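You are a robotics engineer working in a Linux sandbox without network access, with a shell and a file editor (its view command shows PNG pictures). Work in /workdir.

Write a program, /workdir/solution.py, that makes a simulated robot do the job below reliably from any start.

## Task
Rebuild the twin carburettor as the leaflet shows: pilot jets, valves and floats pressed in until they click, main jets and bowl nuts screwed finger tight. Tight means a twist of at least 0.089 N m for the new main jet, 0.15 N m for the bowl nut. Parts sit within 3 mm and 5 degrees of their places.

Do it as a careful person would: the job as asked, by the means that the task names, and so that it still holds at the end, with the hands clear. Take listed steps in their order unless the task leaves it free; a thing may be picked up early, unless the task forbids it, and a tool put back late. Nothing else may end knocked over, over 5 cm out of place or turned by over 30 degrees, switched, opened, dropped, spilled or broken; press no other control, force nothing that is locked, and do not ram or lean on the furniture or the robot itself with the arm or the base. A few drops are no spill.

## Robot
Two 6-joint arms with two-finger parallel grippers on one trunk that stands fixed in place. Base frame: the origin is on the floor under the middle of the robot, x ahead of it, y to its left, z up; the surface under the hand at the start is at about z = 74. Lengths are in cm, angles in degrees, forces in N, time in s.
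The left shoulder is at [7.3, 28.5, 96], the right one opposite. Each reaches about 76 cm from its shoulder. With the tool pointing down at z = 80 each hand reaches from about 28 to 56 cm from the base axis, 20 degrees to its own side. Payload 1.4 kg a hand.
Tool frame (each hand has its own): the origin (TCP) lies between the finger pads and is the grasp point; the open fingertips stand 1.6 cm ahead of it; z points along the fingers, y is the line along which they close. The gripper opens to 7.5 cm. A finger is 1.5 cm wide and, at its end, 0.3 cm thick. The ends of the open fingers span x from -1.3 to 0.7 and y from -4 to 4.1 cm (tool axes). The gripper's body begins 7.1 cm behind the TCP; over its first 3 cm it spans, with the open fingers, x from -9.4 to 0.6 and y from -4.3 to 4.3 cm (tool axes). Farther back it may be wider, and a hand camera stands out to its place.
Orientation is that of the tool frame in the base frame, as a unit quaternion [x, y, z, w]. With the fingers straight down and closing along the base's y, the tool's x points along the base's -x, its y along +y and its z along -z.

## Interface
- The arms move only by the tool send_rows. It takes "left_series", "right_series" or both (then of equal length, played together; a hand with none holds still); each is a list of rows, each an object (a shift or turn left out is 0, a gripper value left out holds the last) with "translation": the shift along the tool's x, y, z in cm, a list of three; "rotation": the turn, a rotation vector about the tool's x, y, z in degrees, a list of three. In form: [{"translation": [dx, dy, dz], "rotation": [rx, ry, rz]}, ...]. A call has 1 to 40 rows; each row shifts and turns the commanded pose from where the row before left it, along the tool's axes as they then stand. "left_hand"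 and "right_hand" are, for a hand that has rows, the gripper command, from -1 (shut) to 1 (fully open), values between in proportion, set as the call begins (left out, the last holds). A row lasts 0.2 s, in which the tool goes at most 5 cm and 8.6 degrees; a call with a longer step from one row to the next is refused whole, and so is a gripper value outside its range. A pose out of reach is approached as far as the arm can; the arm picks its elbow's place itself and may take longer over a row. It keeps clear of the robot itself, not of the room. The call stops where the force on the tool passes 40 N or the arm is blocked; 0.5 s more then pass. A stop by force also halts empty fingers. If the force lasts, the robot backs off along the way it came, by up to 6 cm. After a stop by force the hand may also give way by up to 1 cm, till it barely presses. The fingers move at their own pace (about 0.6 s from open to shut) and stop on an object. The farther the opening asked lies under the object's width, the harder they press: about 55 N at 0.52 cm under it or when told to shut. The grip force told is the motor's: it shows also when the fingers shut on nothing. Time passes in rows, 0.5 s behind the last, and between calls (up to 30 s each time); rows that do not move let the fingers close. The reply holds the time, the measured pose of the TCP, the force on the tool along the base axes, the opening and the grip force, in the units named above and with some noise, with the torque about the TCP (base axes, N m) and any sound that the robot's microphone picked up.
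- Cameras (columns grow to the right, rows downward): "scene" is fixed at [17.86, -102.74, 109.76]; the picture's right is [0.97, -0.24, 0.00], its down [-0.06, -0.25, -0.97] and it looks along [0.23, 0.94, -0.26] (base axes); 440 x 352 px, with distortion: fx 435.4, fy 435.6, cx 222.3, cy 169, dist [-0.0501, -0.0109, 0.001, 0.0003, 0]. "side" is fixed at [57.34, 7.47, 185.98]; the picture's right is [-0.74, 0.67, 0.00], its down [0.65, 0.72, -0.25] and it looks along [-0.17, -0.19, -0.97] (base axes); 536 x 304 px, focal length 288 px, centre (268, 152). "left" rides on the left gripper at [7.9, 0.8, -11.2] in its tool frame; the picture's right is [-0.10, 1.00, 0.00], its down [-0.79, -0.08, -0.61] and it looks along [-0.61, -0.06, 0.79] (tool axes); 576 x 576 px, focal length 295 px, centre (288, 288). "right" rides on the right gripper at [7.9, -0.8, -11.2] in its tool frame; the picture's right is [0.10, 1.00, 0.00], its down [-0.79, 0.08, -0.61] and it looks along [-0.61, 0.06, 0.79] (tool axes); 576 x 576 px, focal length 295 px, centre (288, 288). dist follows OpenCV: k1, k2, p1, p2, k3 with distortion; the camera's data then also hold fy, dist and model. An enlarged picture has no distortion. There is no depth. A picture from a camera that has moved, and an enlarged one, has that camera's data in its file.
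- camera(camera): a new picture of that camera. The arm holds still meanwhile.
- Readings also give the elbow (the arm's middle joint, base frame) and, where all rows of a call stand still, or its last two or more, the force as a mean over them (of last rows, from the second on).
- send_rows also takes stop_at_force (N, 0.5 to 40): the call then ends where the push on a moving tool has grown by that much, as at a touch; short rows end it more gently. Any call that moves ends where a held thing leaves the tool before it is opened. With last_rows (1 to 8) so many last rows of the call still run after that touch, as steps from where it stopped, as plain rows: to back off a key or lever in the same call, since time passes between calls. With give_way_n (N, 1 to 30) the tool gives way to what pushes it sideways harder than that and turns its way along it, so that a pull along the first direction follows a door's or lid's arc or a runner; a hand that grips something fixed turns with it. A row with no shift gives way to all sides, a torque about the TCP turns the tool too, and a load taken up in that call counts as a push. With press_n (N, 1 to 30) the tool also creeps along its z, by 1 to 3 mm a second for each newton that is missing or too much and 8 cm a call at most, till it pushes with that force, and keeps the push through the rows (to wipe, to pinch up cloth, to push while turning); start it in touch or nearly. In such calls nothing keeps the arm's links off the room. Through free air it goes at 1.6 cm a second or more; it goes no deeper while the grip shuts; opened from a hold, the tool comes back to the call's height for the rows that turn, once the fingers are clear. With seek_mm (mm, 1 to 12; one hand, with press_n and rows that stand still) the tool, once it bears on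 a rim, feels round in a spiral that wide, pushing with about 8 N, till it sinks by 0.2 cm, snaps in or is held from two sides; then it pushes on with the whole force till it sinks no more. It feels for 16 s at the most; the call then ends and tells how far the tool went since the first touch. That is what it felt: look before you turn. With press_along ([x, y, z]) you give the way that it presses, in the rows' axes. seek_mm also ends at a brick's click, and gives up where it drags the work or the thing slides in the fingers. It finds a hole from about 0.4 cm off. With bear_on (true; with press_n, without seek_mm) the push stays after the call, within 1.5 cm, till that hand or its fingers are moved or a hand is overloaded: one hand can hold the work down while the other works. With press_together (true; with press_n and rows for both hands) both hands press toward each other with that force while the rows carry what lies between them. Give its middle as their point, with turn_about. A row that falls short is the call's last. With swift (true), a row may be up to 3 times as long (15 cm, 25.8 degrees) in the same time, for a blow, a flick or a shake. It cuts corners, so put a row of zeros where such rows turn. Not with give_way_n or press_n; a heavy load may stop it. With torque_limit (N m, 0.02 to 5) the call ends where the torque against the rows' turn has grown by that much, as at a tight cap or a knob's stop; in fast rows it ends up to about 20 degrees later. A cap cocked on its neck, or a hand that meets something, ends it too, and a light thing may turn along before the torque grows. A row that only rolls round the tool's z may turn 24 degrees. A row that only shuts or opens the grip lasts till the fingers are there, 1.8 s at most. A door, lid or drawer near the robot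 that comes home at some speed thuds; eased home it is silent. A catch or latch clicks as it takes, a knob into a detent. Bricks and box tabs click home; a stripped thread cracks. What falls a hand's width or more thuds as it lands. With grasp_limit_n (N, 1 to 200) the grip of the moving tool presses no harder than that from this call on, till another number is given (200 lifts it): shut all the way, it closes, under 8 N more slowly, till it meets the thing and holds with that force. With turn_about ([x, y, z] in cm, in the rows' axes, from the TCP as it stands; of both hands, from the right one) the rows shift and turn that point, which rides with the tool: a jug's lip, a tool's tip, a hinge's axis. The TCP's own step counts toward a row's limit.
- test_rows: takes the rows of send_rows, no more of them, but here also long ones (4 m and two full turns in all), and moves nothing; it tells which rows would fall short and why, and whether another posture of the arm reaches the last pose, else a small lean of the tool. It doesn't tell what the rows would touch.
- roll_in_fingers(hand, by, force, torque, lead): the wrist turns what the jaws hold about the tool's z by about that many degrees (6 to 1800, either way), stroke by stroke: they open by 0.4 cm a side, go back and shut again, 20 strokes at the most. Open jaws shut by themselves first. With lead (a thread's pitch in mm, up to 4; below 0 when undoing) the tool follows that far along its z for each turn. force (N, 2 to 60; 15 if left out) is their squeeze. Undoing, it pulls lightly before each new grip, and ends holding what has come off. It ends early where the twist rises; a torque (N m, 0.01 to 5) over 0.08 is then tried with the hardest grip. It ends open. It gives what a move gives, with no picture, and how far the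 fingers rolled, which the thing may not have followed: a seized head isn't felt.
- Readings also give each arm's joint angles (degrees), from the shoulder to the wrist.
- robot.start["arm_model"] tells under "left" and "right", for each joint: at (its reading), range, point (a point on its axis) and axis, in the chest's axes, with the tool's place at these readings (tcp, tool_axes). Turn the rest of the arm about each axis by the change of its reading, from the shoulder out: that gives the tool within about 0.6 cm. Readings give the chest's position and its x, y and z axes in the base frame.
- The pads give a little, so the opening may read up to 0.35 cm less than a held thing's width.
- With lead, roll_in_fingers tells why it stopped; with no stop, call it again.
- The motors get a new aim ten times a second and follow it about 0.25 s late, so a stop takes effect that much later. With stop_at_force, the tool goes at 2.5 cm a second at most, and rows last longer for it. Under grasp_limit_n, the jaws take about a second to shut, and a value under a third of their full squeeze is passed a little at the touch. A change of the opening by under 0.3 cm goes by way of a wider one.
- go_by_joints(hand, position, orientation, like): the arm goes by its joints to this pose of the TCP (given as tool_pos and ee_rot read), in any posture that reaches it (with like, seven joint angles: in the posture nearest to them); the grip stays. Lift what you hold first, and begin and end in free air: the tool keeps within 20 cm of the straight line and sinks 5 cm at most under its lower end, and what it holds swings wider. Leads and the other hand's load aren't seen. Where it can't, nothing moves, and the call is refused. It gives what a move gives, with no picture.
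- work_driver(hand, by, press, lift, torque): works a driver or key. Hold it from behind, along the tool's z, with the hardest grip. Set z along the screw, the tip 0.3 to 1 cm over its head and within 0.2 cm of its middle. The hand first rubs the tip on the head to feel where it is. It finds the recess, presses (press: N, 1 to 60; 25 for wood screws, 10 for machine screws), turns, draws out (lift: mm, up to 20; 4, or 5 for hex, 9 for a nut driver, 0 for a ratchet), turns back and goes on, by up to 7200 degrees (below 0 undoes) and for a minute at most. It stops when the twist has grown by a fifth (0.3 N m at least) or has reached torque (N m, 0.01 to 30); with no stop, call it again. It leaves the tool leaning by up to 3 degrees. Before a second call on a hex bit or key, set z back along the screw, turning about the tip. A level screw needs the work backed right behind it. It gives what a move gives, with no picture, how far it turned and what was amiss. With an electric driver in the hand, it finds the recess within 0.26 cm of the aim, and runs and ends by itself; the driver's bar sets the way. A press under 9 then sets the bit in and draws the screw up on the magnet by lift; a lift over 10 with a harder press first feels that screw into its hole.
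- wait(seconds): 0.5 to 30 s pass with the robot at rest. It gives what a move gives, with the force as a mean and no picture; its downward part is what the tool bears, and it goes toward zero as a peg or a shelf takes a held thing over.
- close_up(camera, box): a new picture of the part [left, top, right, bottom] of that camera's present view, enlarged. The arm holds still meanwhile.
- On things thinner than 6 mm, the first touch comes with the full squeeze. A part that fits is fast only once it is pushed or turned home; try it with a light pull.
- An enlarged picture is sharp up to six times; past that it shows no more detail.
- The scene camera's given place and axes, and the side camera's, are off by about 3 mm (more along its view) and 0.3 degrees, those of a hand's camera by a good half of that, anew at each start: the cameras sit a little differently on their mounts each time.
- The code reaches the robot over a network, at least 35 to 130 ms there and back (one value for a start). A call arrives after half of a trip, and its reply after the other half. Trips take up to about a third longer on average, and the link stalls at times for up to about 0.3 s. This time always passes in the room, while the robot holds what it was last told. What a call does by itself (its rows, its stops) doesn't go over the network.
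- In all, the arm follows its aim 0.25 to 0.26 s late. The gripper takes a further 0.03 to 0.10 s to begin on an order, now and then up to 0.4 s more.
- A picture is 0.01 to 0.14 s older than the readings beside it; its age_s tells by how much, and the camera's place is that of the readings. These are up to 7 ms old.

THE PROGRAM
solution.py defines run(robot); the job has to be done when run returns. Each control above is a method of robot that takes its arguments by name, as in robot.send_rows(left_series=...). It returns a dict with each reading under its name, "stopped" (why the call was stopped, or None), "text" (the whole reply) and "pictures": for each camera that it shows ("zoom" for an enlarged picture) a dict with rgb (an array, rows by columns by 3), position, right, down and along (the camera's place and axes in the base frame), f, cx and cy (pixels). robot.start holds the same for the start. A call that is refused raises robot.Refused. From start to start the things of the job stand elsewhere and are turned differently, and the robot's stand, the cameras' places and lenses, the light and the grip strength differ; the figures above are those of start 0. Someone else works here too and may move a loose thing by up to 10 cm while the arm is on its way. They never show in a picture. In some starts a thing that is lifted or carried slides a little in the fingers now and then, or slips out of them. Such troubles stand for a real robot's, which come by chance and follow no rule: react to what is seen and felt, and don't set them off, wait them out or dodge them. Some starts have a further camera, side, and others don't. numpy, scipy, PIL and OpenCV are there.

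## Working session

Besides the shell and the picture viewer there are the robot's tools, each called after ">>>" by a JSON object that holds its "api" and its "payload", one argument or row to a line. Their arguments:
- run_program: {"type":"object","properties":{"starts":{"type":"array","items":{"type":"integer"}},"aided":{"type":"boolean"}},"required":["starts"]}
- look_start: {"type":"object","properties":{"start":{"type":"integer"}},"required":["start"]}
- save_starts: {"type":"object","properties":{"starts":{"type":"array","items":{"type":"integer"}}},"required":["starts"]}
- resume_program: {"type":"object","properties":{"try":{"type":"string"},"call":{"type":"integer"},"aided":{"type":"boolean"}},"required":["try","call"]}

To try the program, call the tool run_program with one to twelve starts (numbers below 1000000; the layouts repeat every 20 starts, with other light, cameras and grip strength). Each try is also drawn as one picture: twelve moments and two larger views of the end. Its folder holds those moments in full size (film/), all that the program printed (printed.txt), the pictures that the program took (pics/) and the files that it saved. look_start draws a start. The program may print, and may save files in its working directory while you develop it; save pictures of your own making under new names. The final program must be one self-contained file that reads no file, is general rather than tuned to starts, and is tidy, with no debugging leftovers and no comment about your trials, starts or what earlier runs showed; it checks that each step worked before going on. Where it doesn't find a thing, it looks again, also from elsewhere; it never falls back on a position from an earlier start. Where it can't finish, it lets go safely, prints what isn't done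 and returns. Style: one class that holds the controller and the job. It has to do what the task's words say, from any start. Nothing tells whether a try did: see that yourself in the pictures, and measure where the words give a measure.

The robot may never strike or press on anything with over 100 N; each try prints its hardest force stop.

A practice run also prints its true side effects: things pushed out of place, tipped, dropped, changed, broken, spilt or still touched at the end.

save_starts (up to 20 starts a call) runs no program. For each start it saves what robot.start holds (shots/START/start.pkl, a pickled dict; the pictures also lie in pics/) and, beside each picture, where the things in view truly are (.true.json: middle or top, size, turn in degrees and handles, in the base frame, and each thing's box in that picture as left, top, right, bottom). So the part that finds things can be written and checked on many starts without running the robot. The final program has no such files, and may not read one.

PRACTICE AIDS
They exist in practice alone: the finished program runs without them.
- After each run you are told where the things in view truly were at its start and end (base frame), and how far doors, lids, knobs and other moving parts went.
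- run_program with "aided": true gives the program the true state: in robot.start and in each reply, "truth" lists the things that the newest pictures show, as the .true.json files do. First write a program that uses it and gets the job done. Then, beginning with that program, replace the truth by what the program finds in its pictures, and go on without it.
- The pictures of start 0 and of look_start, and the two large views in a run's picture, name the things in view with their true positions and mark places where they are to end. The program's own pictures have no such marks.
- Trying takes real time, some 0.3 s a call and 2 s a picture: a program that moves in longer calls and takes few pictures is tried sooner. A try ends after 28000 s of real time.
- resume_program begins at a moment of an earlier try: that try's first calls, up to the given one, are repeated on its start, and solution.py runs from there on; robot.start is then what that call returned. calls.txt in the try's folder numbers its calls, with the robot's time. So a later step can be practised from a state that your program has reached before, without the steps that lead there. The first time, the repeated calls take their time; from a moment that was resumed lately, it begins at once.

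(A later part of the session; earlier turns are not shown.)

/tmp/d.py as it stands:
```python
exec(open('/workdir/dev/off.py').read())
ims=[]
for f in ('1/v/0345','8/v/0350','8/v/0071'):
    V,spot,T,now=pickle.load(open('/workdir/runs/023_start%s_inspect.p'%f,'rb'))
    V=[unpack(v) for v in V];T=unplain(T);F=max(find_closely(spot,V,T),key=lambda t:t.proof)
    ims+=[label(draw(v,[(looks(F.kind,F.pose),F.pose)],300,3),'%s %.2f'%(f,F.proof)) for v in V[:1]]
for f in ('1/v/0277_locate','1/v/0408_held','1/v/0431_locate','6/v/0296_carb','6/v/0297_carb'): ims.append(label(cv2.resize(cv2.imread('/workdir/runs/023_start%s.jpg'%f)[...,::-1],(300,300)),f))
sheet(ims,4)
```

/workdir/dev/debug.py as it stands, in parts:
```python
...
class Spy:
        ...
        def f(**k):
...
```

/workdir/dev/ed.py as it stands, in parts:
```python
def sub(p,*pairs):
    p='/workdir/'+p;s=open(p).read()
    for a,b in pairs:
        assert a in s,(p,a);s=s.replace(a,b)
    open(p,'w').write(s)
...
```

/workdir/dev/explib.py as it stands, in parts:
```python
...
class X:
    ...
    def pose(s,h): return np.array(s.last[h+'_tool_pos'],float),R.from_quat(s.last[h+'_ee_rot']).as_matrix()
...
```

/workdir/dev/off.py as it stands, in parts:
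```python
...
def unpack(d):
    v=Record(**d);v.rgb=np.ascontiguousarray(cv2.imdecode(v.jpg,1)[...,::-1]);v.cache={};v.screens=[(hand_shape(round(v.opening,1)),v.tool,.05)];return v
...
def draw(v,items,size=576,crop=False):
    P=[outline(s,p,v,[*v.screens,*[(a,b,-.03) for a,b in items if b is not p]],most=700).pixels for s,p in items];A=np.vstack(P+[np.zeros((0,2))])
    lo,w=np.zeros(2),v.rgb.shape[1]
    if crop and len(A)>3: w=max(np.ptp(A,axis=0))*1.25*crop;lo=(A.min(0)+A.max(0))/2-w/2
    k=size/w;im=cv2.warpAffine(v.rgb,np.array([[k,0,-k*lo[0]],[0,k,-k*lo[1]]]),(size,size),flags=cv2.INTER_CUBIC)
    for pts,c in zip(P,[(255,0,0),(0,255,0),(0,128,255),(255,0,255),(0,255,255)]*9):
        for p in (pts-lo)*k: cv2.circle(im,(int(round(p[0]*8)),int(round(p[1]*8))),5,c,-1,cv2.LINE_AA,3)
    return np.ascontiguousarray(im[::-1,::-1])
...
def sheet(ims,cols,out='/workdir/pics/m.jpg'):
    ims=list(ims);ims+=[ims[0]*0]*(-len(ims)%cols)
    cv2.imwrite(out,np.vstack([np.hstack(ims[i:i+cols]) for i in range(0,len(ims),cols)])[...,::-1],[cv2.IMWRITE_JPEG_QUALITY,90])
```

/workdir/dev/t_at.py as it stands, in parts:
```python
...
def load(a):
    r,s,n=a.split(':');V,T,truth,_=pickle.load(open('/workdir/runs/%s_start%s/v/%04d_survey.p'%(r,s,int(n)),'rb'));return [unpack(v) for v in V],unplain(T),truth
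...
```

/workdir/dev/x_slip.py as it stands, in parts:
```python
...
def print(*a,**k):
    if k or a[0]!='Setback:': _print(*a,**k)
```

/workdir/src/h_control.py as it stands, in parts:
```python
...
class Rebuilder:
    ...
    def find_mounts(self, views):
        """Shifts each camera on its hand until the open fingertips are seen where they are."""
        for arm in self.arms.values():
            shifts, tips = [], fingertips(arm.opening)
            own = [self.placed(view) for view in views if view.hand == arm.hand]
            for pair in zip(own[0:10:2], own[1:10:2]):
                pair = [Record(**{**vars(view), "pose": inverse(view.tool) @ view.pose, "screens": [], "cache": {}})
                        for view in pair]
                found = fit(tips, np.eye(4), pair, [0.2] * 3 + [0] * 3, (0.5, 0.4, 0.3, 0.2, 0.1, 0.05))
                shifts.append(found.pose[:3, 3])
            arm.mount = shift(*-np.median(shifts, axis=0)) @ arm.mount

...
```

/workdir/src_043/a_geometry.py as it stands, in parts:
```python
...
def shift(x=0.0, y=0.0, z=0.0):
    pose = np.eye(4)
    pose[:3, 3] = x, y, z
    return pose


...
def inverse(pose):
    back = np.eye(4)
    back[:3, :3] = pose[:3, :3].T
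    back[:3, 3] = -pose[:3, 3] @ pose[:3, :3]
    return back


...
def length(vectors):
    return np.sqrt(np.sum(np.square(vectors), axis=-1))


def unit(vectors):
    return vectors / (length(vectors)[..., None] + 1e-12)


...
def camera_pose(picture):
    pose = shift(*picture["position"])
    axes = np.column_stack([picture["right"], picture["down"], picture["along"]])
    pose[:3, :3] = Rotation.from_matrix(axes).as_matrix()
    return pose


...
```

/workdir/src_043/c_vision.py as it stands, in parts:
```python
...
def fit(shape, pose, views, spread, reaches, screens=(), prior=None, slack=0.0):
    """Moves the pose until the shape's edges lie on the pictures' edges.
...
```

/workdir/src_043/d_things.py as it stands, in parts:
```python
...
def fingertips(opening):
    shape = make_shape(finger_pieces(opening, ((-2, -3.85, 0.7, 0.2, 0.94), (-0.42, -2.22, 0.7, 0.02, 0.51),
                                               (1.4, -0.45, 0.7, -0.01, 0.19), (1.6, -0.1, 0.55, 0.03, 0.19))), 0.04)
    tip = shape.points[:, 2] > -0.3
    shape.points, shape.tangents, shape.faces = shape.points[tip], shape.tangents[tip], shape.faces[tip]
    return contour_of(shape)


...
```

View /workdir/pics/m.jpg

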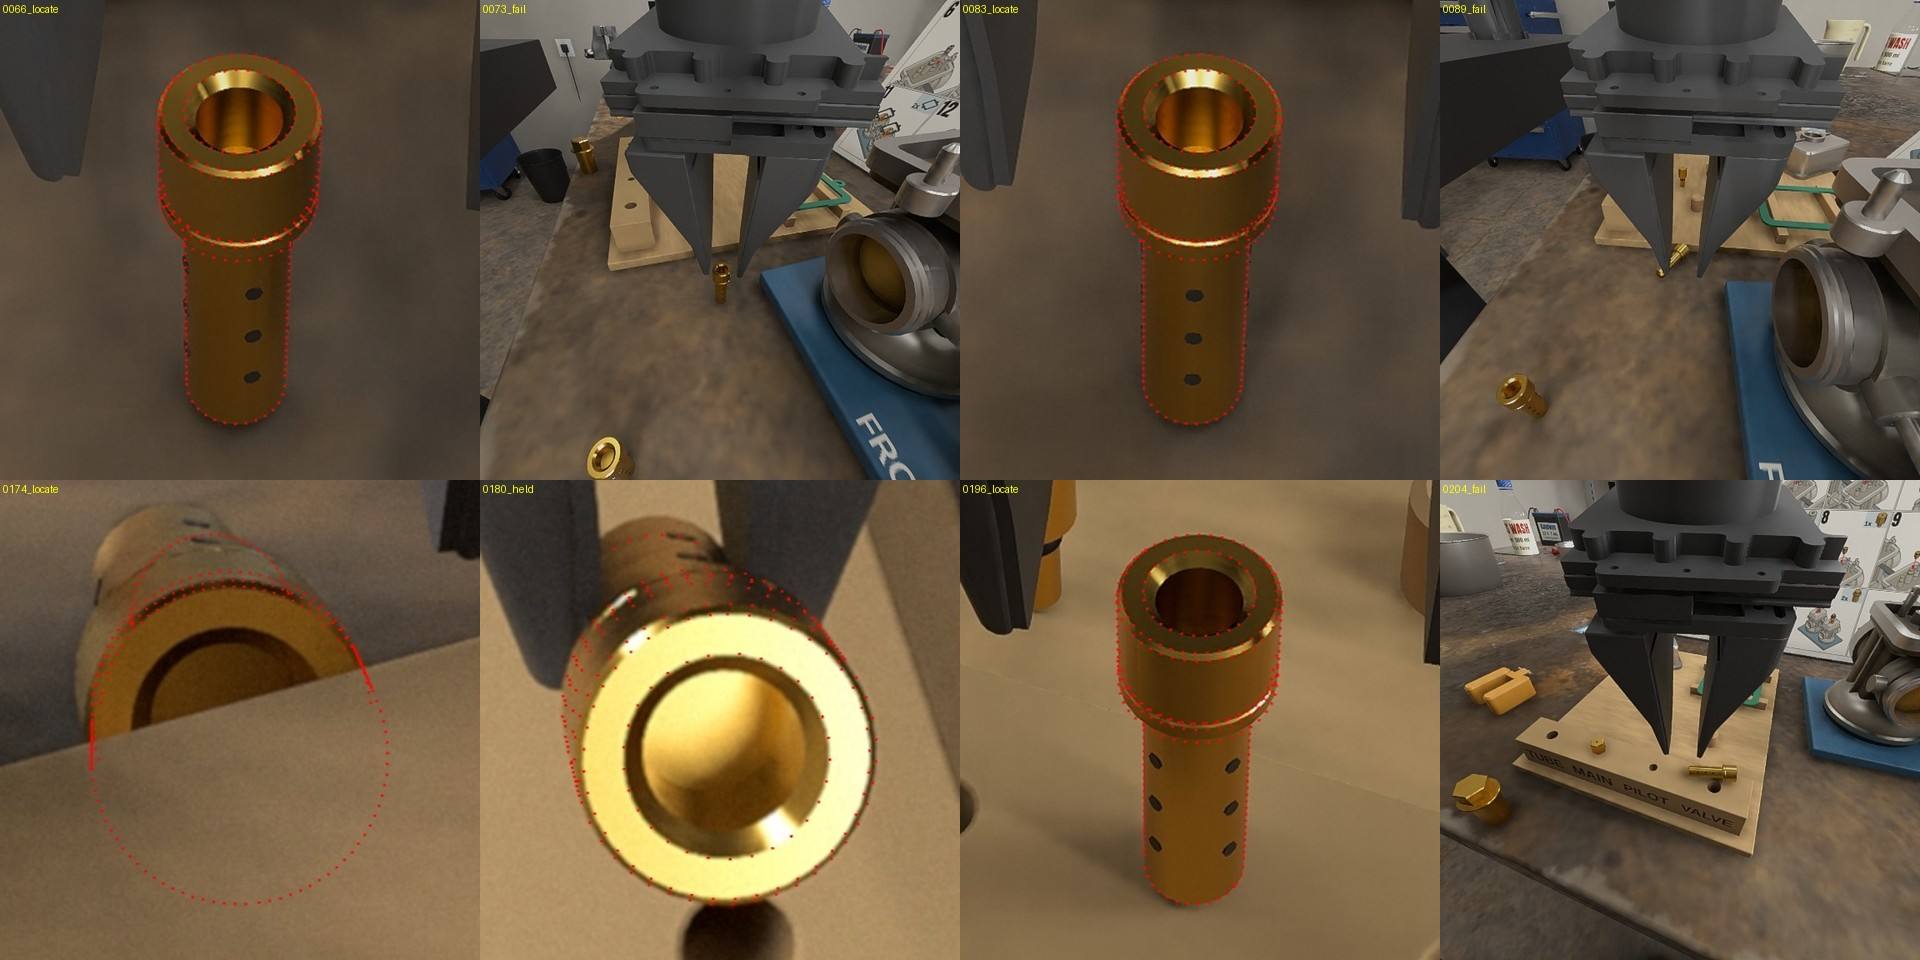

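```bash
cd /workdir; cat > /tmp/b.py <<'E'
exec(open('/workdir/dev/off.py').read())
d=pickle.load(open('runs/044_start218/state_0058_search.p','rb'))
V=[unpack(v) for v in pickle.load(open('runs/044_start218/v/0147_survey.p','rb'))[0]]
ims=[]
for h,a in d['arms'].items():
    own=[v for v in V if v.hand==h]
    print(h,(a['mount']-a['given_mount'])[:3,3],[v.opening for v in own[::2]])
    for pair in zip(own[0::2],own[1::2]):
        pair=[Record(**{**vars(v),'pose':inverse(v.tool)@v.pose,'screens':[],'cache':{}}) for v in pair]
        tips=fingertips(pair[0].opening);al=pair[0].pose[:3,2]
        R=[fit(tips,shift(*al*k),pair,[.2]*3+[0]*3,(0.5,0.4,0.3,0.2,0.1,0.05)) for k in(0,-.6,.6)]
        print(*['%s %.2f'%(f.pose[:3,3],f.share) for f in R])
        if len(ims)<(2 if h=='left' else 8): ims+=[draw(v,[(tips,R[0].pose)],480,1.5) for v in pair]
for n in ('0060','0062','0066','0083','0196'):
    v=unpack(pickle.load(open(f'runs/044_start218/v/{n}_locate.p','rb'))[0]);v=Record(**{**vars(v),'pose':inverse(v.tool)@v.pose,'screens':[],'cache':{}})
    tips=fingertips(v.opening);f=fit(tips,np.eye(4),[v],[.5]*3+[0]*3,(0.3,0.2,0.1,0.05,.03));print(n,v.opening,f.pose[:3,3],f.share)
    if n>'0060': ims.append(draw(v,[(tips,np.eye(4))],480))
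sheet(ims,4)
E
rm -f pics/m.jpg; python /tmp/b.py; grep -h -m3 -A1 PLAN runs/042_start20[12]/log.txt | cut -c1-100
```

```text
left [-0.23  0.18  0.15] [7.49, 7.49, 7.49, 7.49, 7.49, 7.49, 7.49, 7.49]
[-0.    0.01  0.01] 0.74 [-0.    0.01  0.  ] 0.73 [-0.    0.01  0.01] 0.74
[-0.  0. -0.] 0.69 [-0.    0.   -0.01] 0.69 [-0.  0.  0.] 0.70
[ 0.    0.   -0.02] 0.73 [ 0.    0.   -0.03] 0.73 [-0.    0.   -0.02] 0.73
[ 0.02 -0.    0.03] 0.70 [ 0.02 -0.    0.02] 0.70 [ 0.02 -0.    0.03] 0.70
[-0.    0.   -0.01] 0.76 [-0.    0.   -0.01] 0.76 [-0.  0. -0.] 0.76
[-0.    0.   -0.01] 0.80 [ 0.    0.   -0.01] 0.80 [-0.  0. -0.] 0.80
[-0.    0.    0.01] 0.68 [-0.  0. -0.] 0.68 [-0.    0.    0.01] 0.67
[ 0.01 -0.01  0.03] 0.70 [ 0.01 -0.01  0.02] 0.70 [ 0.01 -0.01  0.03] 0.71
right [-0.    0.03 -0.31] [7.49, 7.49, 7.49, 7.49, 7.49, 7.49, 7.49, 7.49]
[ 0.36 -0.23 -0.67] 0.75 [ 0.36 -0.23 -0.67] 0.76 [-0.1   0.05  0.29] 0.35
[ 0.36 -0.23 -0.66] 0.81 [ 0.36 -0.23 -0.67] 0.81 [-0.03  0.02  0.05] 0.46
[ 0.   -0.01 -0.06] 0.42 [ 0.37 -0.23 -0.68] 0.70 [-0.01  0.   -0.01] 0.43
[ 0.36 -0.22 -0.67] 0.79 [ 0.36 -0.22 -0.67] 0.79 [-0.   -0.    0.01] 0.43
[-0.09  0.06  0.15] 0.40 [ 0.36 -0.23 -0.66] 0.78 [-0.1   0.06  0.19] 0.41
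[ 0.37 -0.23 -0.64] 0.73 [ 0.37 -0.23 -0.65] 0.73 [-0.1   0.06  0.22] 0.34
[ 0.35 -0.22 -0.68] 0.78 [ 0.35 -0.22 -0.68] 0.78 [-0.02  0.01  0.01] 0.41
[ 0.13 -0.02  0.04] 0.37 [ 0.37 -0.22 -0.66] 0.66 [-0.15 -0.04 -0.21] 0.46
0060 2.45 [-0.29 -0.03  0.66] 0.3653666914552566
0062 2.45 [-0.35 -0.01  0.78] 0.3320712581498162
0066 2.45 [ 0.46 -0.23 -0.68] 0.5244453277141975
0083 2.48 [-0.21 -0.04  0.51] 0.281216993613935
0196 2.48 [ 0.5  -0.24 -0.77] 0.5604382614097726
54 t98 PLAN [26.1 12.5 75.6] up 1.00 [l 20/1.50>20/0.05 c5 @[47.1  3.5 84. ]]
56 t133 locate [ 0.2  -0.12  0.04] [-0.  -0.3  0. ] share 0.78 len 21.4
--
81 t162 PLAN [25.5  2.  75.6] up 1.00 [r 10/1.50>10/0.10 c4 @[45.4 -7.5 84. ]]
84 t174 locate [ 0.08  0.24 -0.09] [-0.1 -0.1 -0. ] share 0.73 len 21.3
--
113 t204 PLAN [27.1 34.3 75.2] up 1.00 [l 10/1.46>10/0.13 c4 @[45.4  3.8 84. ]]
116 t219 locate [ 0.32  0.12 -0.07] [-0.4  0.1 -0. ] share 0.77 len 12.0
--
58 t137 PLAN [ 33.6 -45.   75.6] up 1.00 [r 10/1.50>10/0.10 c4 @[ 42.3 -12.9  84.1]]
60 t150 locate [0.08 0.01 0.06] [-0.1 -0.  -0. ] share 0.74 len 21.5
--
88 t180 PLAN [23.  17.6 75.6] up 1.00 [l 20/1.50>20/0.05 c6 @[46.5 -2.7 84.2]]
91 t190 locate [-0.05 -0.05  0.13] [ 0.2 -0.4  0. ] share 0.83 len 21.8
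--
119 t224 PLAN [ 29.9 -11.5  75.1] up 1.00 [r 10/1.46>10/0.25 c3 @[ 44.1 -13.7  84.3]]
122 t243 locate [0.03 0.07 0.02] [-0.3  0.1 -0. ] share 0.70 len 12.0
```

View /workdir/pics/m.jpg

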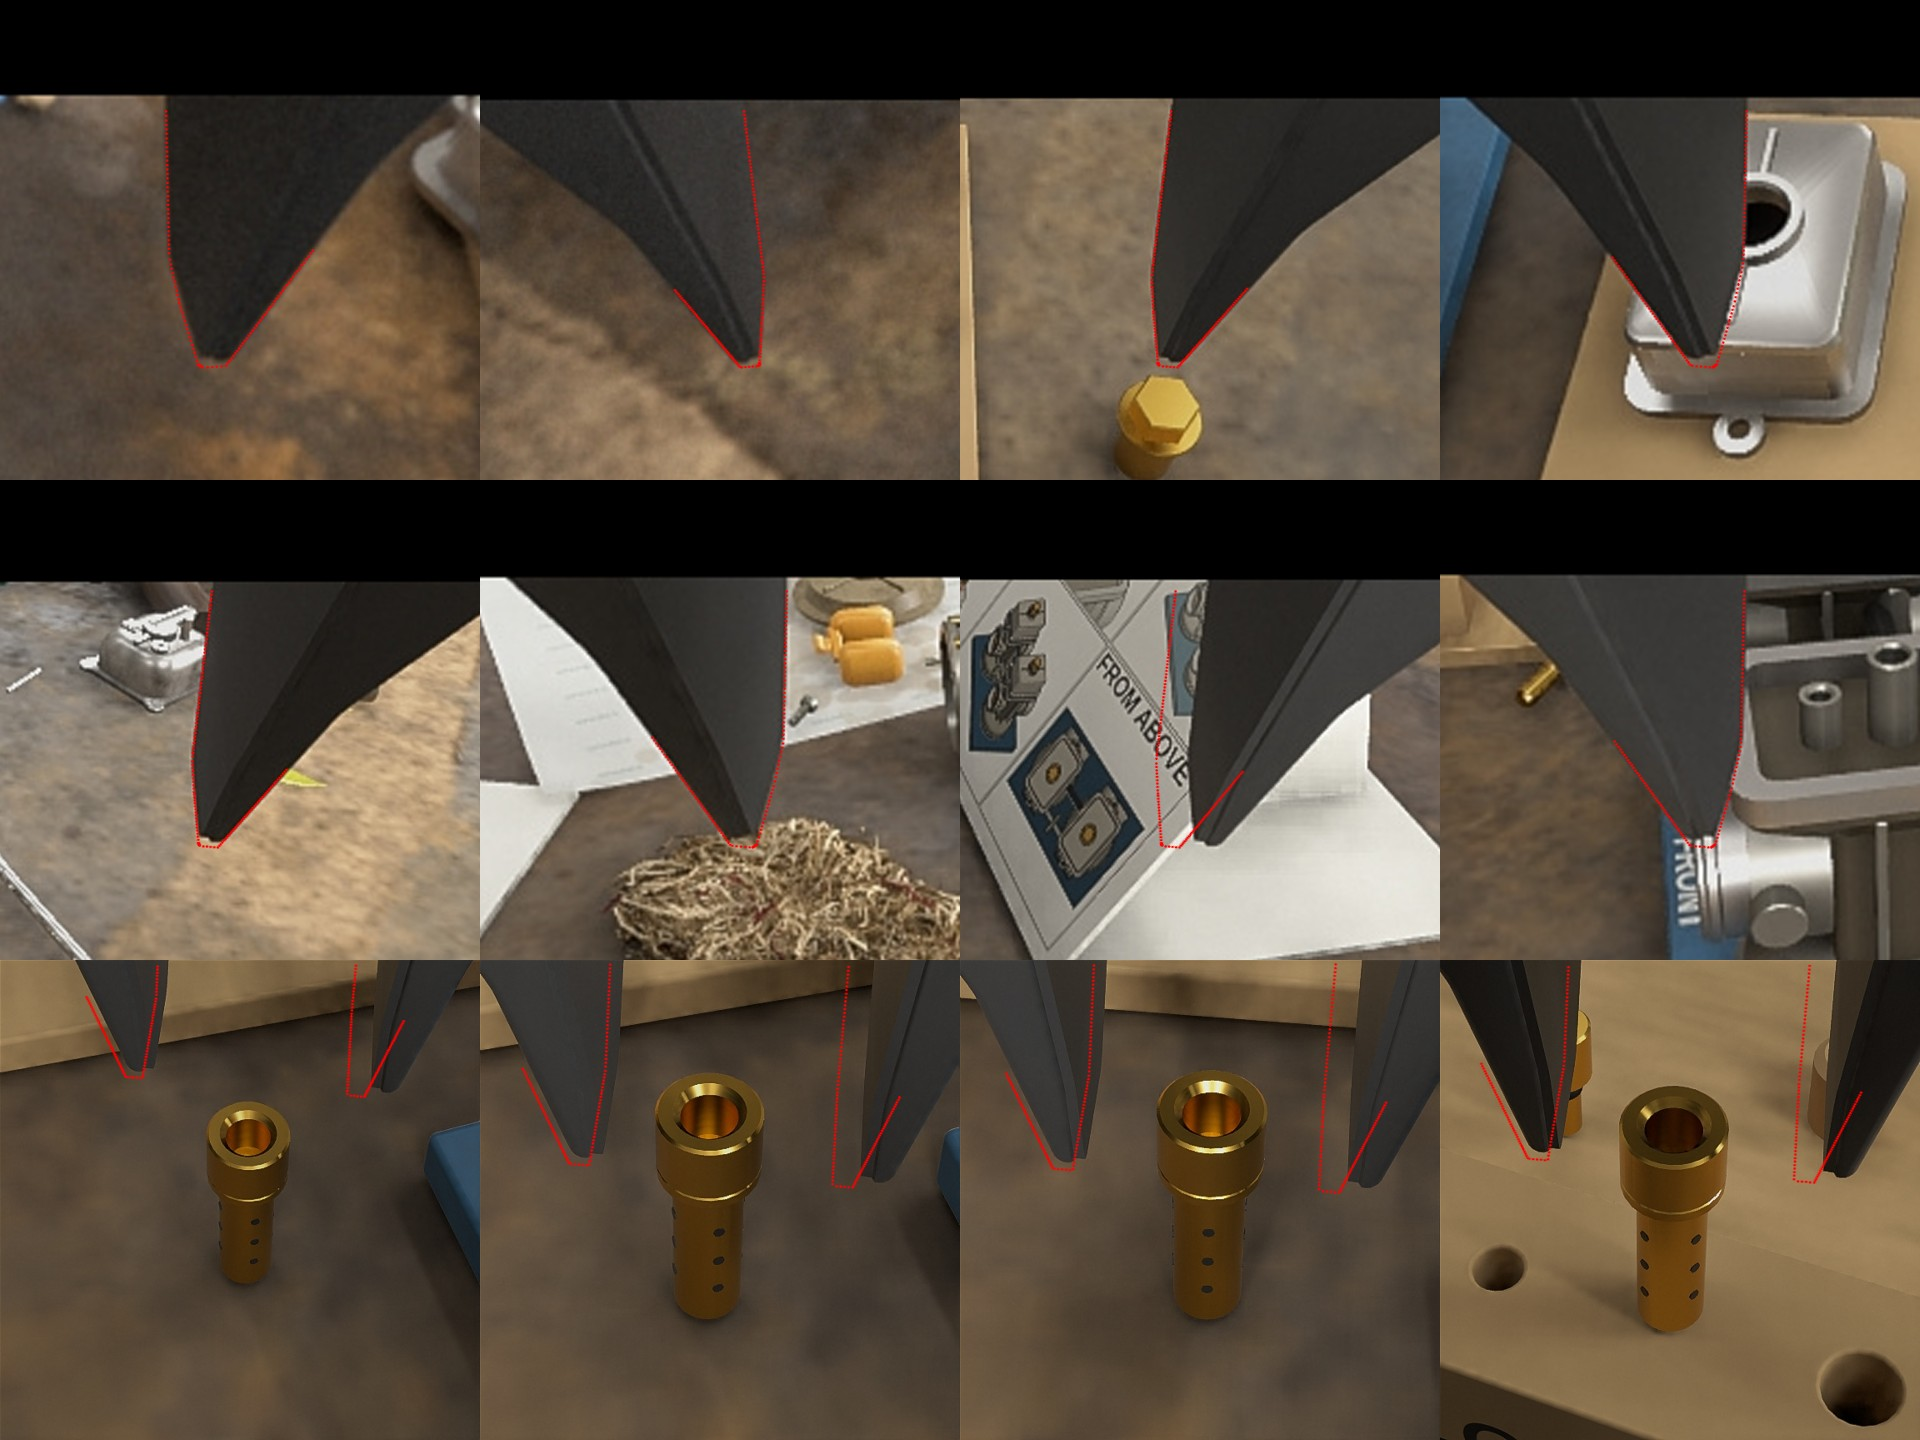

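>>> {"api": "save_starts", "payload": {
  "starts": [200,201,202,203,204,205,206,207,208,209,210,211,212,213,214,215,216,217,218,219]
}}

```text
shots/200: start.pkl, pics/000_scene.true.json, pics/000_right.true.json, pics/000_left.true.json, pics/000_side.true.json
shots/201: start.pkl, pics/000_scene.true.json, pics/000_right.true.json, pics/000_left.true.json, pics/000_side.true.json
shots/202: start.pkl, pics/000_scene.true.json, pics/000_right.true.json, pics/000_left.true.json, pics/000_side.true.json
shots/203: start.pkl, pics/000_scene.true.json, pics/000_right.true.json, pics/000_left.true.json, pics/000_side.true.json
shots/204: start.pkl, pics/000_scene.true.json, pics/000_right.true.json, pics/000_left.true.json, pics/000_side.true.json
shots/205: start.pkl, pics/000_scene.true.json, pics/000_right.true.json, pics/000_left.true.json, pics/000_side.true.json
shots/206: start.pkl, pics/000_scene.true.json, pics/000_right.true.json, pics/000_left.true.json, pics/000_side.true.json
shots/207: start.pkl, pics/000_scene.true.json, pics/000_right.true.json, pics/000_left.true.json, pics/000_side.true.json
shots/208: start.pkl, pics/000_scene.true.json, pics/000_right.true.json, pics/000_left.true.json, pics/000_side.true.json
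shots/209: start.pkl, pics/000_scene.true.json, pics/000_right.true.json, pics/000_left.true.json, pics/000_side.true.json
shots/210: start.pkl, pics/000_scene.true.json, pics/000_right.true.json, pics/000_left.true.json, pics/000_side.true.json
shots/211: start.pkl, pics/000_scene.true.json, pics/000_right.true.json, pics/000_left.true.json, pics/000_side.true.json
shots/212: start.pkl, pics/000_scene.true.json, pics/000_right.true.json, pics/000_left.true.json, pics/000_side.true.json
shots/213: start.pkl, pics/000_scene.true.json, pics/000_right.true.json, pics/000_left.true.json, pics/000_side.true.json
shots/214: start.pkl, pics/000_scene.true.json, pics/000_right.true.json, pics/000_left.true.json, pics/000_side.true.json
shots/215: start.pkl, pics/000_scene.true.json, pics/000_right.true.json, pics/000_left.true.json, pics/000_side.true.json
shots/216: start.pkl, pics/000_scene.true.json, pics/000_right.true.json, pics/000_left.true.json, pics/000_side.true.json
shots/217: start.pkl, pics/000_scene.true.json, pics/000_right.true.json, pics/000_left.true.json, pics/000_side.true.json
shots/218: start.pkl, pics/000_scene.true.json, pics/000_right.true.json, pics/000_left.true.json, pics/000_side.true.json
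shots/219: start.pkl, pics/000_scene.true.json, pics/000_right.true.json, pics/000_left.true.json, pics/000_side.true.json
```

```bash
cd /workdir; cat > dev/t_mount.py <<'E'
exec(open('/workdir/dev/off.py').read())
import json
from PIL import Image
rng=np.random.default_rng(1)
REACH=(0.5,0.4,0.3,0.2,0.1,0.05)
def one(pair,M,starts):
    pair=[Record(**{**vars(v),'pose':M}) for v in pair];tips=fingertips(7.5)
    return max((fit(tips,shift(*M[:3,:3]@s),pair,[.2]*3+[0]*3,REACH) for s in starts),key=lambda f:f.share)
S=np.vstack([np.zeros(3),np.diag([.3,.3,.6]),-np.diag([.3,.3,.6])])
for s in map(int,sys.argv[1:]):
    st=pickle.load(open(f'shots/{s}/start.pkl','rb'));d=sorted(glob.glob(f'runs/04[23]_start{s}'))[0]
    F=sorted(glob.glob(d+'/pics/*_zoom.png'),key=lambda f:int(f.split('/')[-1].split('_')[0]))[:32]
    for h,fs in(('left',F[:10]),('right',F[16:26])):
        T=shift(*st[h+'_tool_pos']);T[:3,:3]=Rotation.from_quat(st[h+'_ee_rot']).as_matrix();M=inverse(T)@camera_pose(st['pictures'][h])
        V=[]
        for f in fs:
            j=json.load(open(f[:-3]+'json'));V.append(Record(hand=h,rgb=np.asarray(Image.open(f).convert('RGB')),f=j['f'],cache={},centre=np.array([j['cx'],j['cy']])-.5,screens=[]))
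        P=list(zip(V[::2],V[1::2]))
        old=[one(p,M,S[:1]) for p in P];t=time.process_time();new=[one(p,M,S) for p in P];t=time.process_time()-t
        m=lambda L:np.median([f.pose[:3,3] for f in L],0)
        true=shift(*-m(new))@M;e=[]
        for k in range(2):
            dlt=M[:3,:3]@(unit(rng.normal(size=3))*[.6,.6,1.0]);e.append(length(m([one(p,shift(*dlt)@true,S) for p in P])-dlt))
        print(s,h[0],M[:3,:3].T@m(new),'old err %.2f'%length(m(old)-m(new)),np.array([f.share for f in new]),'perturbed',np.array(e),'t %.1f'%t,flush=True)
E
(timeout 100 python dev/t_mount.py 218 210 211 212 213 200 201 202 203 204 > /tmp/m1.txt & timeout 100 python dev/t_mount.py 217 219 214 215 216 205 206 207 208 209 > /tmp/m2.txt; wait); cat /tmp/m1.txt /tmp/m2.txt
```

```text
218 l [-0.21 -0.02 -0.22] old err 0.00 [0.71 0.68 0.79 0.7  0.72] perturbed [0. 0.] t 0.6
218 r [-0.24 -0.18 -0.51] old err 0.81 [0.81 0.8  0.73 0.81 0.8 ] perturbed [0. 0.] t 0.6
210 l [ 0.04 -0.05  0.07] old err 0.00 [0.75 0.71 0.75 0.69 0.79] perturbed [0.01 0.01] t 0.6
210 r [-0.1   0.03  0.26] old err 0.00 [0.81 0.75 0.81 0.8  0.83] perturbed [0. 0.] t 0.6
211 l [0.12 0.04 0.35] old err 0.00 [0.71 0.74 0.77 0.66 0.66] perturbed [0. 0.] t 0.6
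211 r [-0.13 -0.1   0.11] old err 0.00 [0.78 0.8  0.73 0.81 0.75] perturbed [0.01 0.  ] t 0.6
212 l [ 0.12 -0.13 -0.18] old err 0.00 [0.71 0.76 0.81 0.68 0.75] perturbed [0.   0.01] t 0.6
212 r [ 0.06 -0.19  0.17] old err 0.00 [0.76 0.78 0.82 0.82 0.81] perturbed [0. 0.] t 0.6
213 l [-0.08  0.19 -0.29] old err 0.00 [0.79 0.79 0.81 0.78 0.78] perturbed [0.   0.01] t 0.5
213 r [-0.06  0.14 -0.16] old err 0.00 [0.76 0.75 0.79 0.74 0.76] perturbed [0.01 0.  ] t 0.5
200 l [ 0.14  0.06 -0.2 ] old err 0.00 [0.79 0.79 0.78 0.69 0.75] perturbed [0.01 0.01] t 0.6
200 r [-0.06  0.1  -0.01] old err 0.00 [0.78 0.8  0.77 0.81 0.83] perturbed [0.01 0.  ] t 0.5
201 l [-0.11  0.05  0.25] old err 0.00 [0.71 0.78 0.79 0.72 0.78] perturbed [0.   0.01] t 0.5
201 r [-0.14  0.02  0.5 ] old err 0.00 [0.78 0.75 0.77 0.77 0.81] perturbed [0.   0.01] t 0.5
202 l [-0.07 -0.09 -0.2 ] old err 0.01 [0.73 0.73 0.74 0.72 0.75] perturbed [0.   0.01] t 0.6
202 r [-0.09  0.19 -0.03] old err 0.00 [0.83 0.81 0.71 0.8  0.78] perturbed [0. 0.] t 0.5
203 l [-0.27 -0.08 -0.11] old err 0.02 [0.76 0.78 0.81 0.7  0.72] perturbed [0.   0.01] t 0.6
203 r [-0.12 -0.15 -0.38] old err 0.00 [0.82 0.77 0.74 0.77 0.83] perturbed [0.   0.01] t 0.5
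204 l [ 0.14  0.   -0.37] old err 0.01 [0.74 0.78 0.8  0.71 0.77] perturbed [0.01 0.01] t 0.5
204 r [-0.05  0.08 -0.24] old err 0.00 [0.81 0.78 0.71 0.81 0.74] perturbed [0. 0.] t 0.5
217 l [0.09 0.02 0.18] old err 0.00 [0.8  0.75 0.78 0.76 0.87] perturbed [0. 0.] t 0.6
217 r [-0.1  -0.18 -0.17] old err 0.00 [0.74 0.77 0.75 0.7  0.68] perturbed [0.   0.01] t 0.6
219 l [ 0.19  0.01 -0.34] old err 0.00 [0.81 0.7  0.81 0.74 0.81] perturbed [0.01 0.01] t 0.6
219 r [ 0.02 -0.02  0.07] old err 0.00 [0.76 0.75 0.79 0.76 0.79] perturbed [0. 0.] t 0.6
214 l [-0.06 -0.01  0.22] old err 0.01 [0.63 0.69 0.76 0.7  0.79] perturbed [0. 0.] t 0.6
214 r [-0.12 -0.02  0.  ] old err 0.00 [0.82 0.83 0.79 0.76 0.81] perturbed [0.01 0.  ] t 0.6
215 l [-0.01  0.04  0.09] old err 0.00 [0.76 0.75 0.78 0.67 0.72] perturbed [0.   0.32] t 0.6
215 r [0.28 0.04 0.37] old err 0.00 [0.79 0.78 0.75 0.77 0.78] perturbed [0.   0.01] t 0.6
216 l [-0.06  0.03  0.5 ] old err 0.00 [0.75 0.79 0.78 0.72 0.81] perturbed [0.   0.01] t 0.6
216 r [ 0.39 -0.03  0.15] old err 0.00 [0.83 0.76 0.78 0.82 0.83] perturbed [0. 0.] t 0.6
205 l [-0.18  0.02 -0.25] old err 0.00 [0.77 0.78 0.81 0.72 0.78] perturbed [0. 0.] t 0.6
205 r [0.09 0.08 0.22] old err 0.00 [0.83 0.8  0.73 0.81 0.76] perturbed [0. 0.] t 0.5
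206 l [-0.06  0.16  0.37] old err 0.01 [0.77 0.74 0.78 0.7  0.74] perturbed [0.01 0.01] t 0.5
206 r [-0.12  0.03 -0.27] old err 0.00 [0.82 0.83 0.74 0.79 0.83] perturbed [0.01 0.03] t 0.6
207 l [ 0.1  -0.07 -0.37] old err 0.00 [0.82 0.76 0.74 0.74 0.73] perturbed [0. 0.] t 0.6
207 r [ 0.   -0.07 -0.11] old err 0.00 [0.83 0.71 0.83 0.8  0.83] perturbed [0.   0.01] t 0.5
208 l [-0.08  0.14  0.01] old err 0.00 [0.73 0.7  0.74 0.71 0.75] perturbed [0.   0.02] t 0.5
208 r [-0.08  0.14  0.21] old err 0.00 [0.77 0.77 0.78 0.8  0.77] perturbed [0. 0.] t 0.5
209 l [ 0.02 -0.08  0.1 ] old err 0.00 [0.74 0.79 0.77 0.71 0.79] perturbed [0. 0.] t 0.5
209 r [ 0.07 -0.06  0.02] old err 0.00 [0.78 0.75 0.78 0.77 0.79] perturbed [0. 0.] t 0.4
```

```bash
cd /workdir; cat runs/043_start217/printed.txt; wc -l runs/043_start21*/calls.txt; tail -qn1 runs/043_start21*/calls.txt; ls -l --time-style=full-iso runs/043_start21*/{printed.txt,solution.py} | cut -c30-; ls runs/043_start217/pics | grep -c png
```

```text
Setback: the main jet is not seen on its thread
Setback: the main jet is not seen on its thread
Setback: something holds the hand up
Setback: the bowl nut is not seen on its thread
The carburettor is rebuilt.
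  1005 runs/043_start210/calls.txt
   982 runs/043_start211/calls.txt
  1044 runs/043_start212/calls.txt
  1078 runs/043_start213/calls.txt
  1086 runs/043_start214/calls.txt
  1091 runs/043_start215/calls.txt
   989 runs/043_start216/calls.txt
  1428 runs/043_start217/calls.txt
  1306 runs/043_start218/calls.txt
  1510 runs/043_start219/calls.txt
 11519 total
1005 1524.2 s send_rows
982 1563.0 s send_rows
1044 1835.3 s send_rows
1078 1708.0 s send_rows
1086 1651.8 s send_rows
1091 1789.2 s send_rows
989 1676.8 s send_rows
1428 2234.7 s send_rows
1306 3582.7 s send_rows
1510 2780.1 s send_rows
28 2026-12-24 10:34:45.006934919 +0000 runs/043_start210/printed.txt
01 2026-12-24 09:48:01.681141966 +0000 runs/043_start210/solution.py
28 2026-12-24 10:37:10.910683598 +0000 runs/043_start211/printed.txt
01 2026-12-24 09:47:03.338118136 +0000 runs/043_start211/solution.py
41 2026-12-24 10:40:27.092650428 +0000 runs/043_start212/printed.txt
01 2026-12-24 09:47:00.343189123 +0000 runs/043_start212/solution.py
28 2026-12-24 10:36:59.234683105 +0000 runs/043_start213/printed.txt
01 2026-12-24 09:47:28.348312734 +0000 runs/043_start213/solution.py
28 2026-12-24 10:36:15.382719921 +0000 runs/043_start214/printed.txt
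01 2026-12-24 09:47:30.789095630 +0000 runs/043_start214/solution.py
28 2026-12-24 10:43:28.673046034 +0000 runs/043_start215/printed.txt
01 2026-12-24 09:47:03.043078595 +0000 runs/043_start215/solution.py
83 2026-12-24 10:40:40.643978710 +0000 runs/043_start216/printed.txt
01 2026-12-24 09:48:05.623507306 +0000 runs/043_start216/solution.py
09 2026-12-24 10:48:37.824860887 +0000 runs/043_start217/printed.txt
01 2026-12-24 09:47:32.509408401 +0000 runs/043_start217/solution.py
07 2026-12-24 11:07:01.642759128 +0000 runs/043_start218/printed.txt
01 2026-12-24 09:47:34.083397036 +0000 runs/043_start218/solution.py
26 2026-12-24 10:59:07.546739131 +0000 runs/043_start219/printed.txt
01 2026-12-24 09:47:02.866319198 +0000 runs/043_start219/solution.py
320
```

```bash
cd /workdir; cat > /tmp/e.py <<'E'
exec(open('/workdir/dev/ed.py').read())
sub('src/h_control.py',('''                found = fit(tips, np.eye(4), pair, [0.2] * 3 + [0] * 3, (0.5, 0.4, 0.3, 0.2, 0.1, 0.05))
                shifts.append(found.pose[:3, 3])
''','''                found = [fit(tips, shift(*arm.mount[:3, :3] @ guess), pair, [0.2] * 3 + [0] * 3, reaches)
                         for guess in itertools.product((0, -0.3, 0.3), (0, -0.3, 0.3), (0, -0.6, 0.6))]
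                shifts.append(max(found, key=lambda one: one.share).pose[:3, 3])
'''),('''        """Shifts each camera on its hand until the open fingertips are seen where they are."""
''','''        """Shifts each camera on its hand until the open fingertips are seen where they are."""
        reaches = (0.5, 0.4, 0.3, 0.2, 0.1, 0.05)
'''))
sub('dev/t_mount.py',("S=np.vstack([np.zeros(3),np.diag([.3,.3,.6]),-np.diag([.3,.3,.6])])","S=np.array(list(itertools.product((0, -0.3, 0.3), (0, -0.3, 0.3), (0, -0.6, 0.6))))"))
E
python /tmp/e.py; (timeout 170 python dev/t_mount.py 218 215 210 211 212 213 214 216 217 219 200 201 202 203 204 205 206 207 208 209 > /tmp/m1.txt &)
rm -f pics/m.jpg; python dev/mont.py pics/m.jpg 12 165 180 $(ls runs/043_start217/pics | grep zoom.png | sort -n | sed -n 88,231p | sed 's#^#runs/043_start217/pics/#')
```

```text
(no output)
```

View /workdir/pics/m.jpg

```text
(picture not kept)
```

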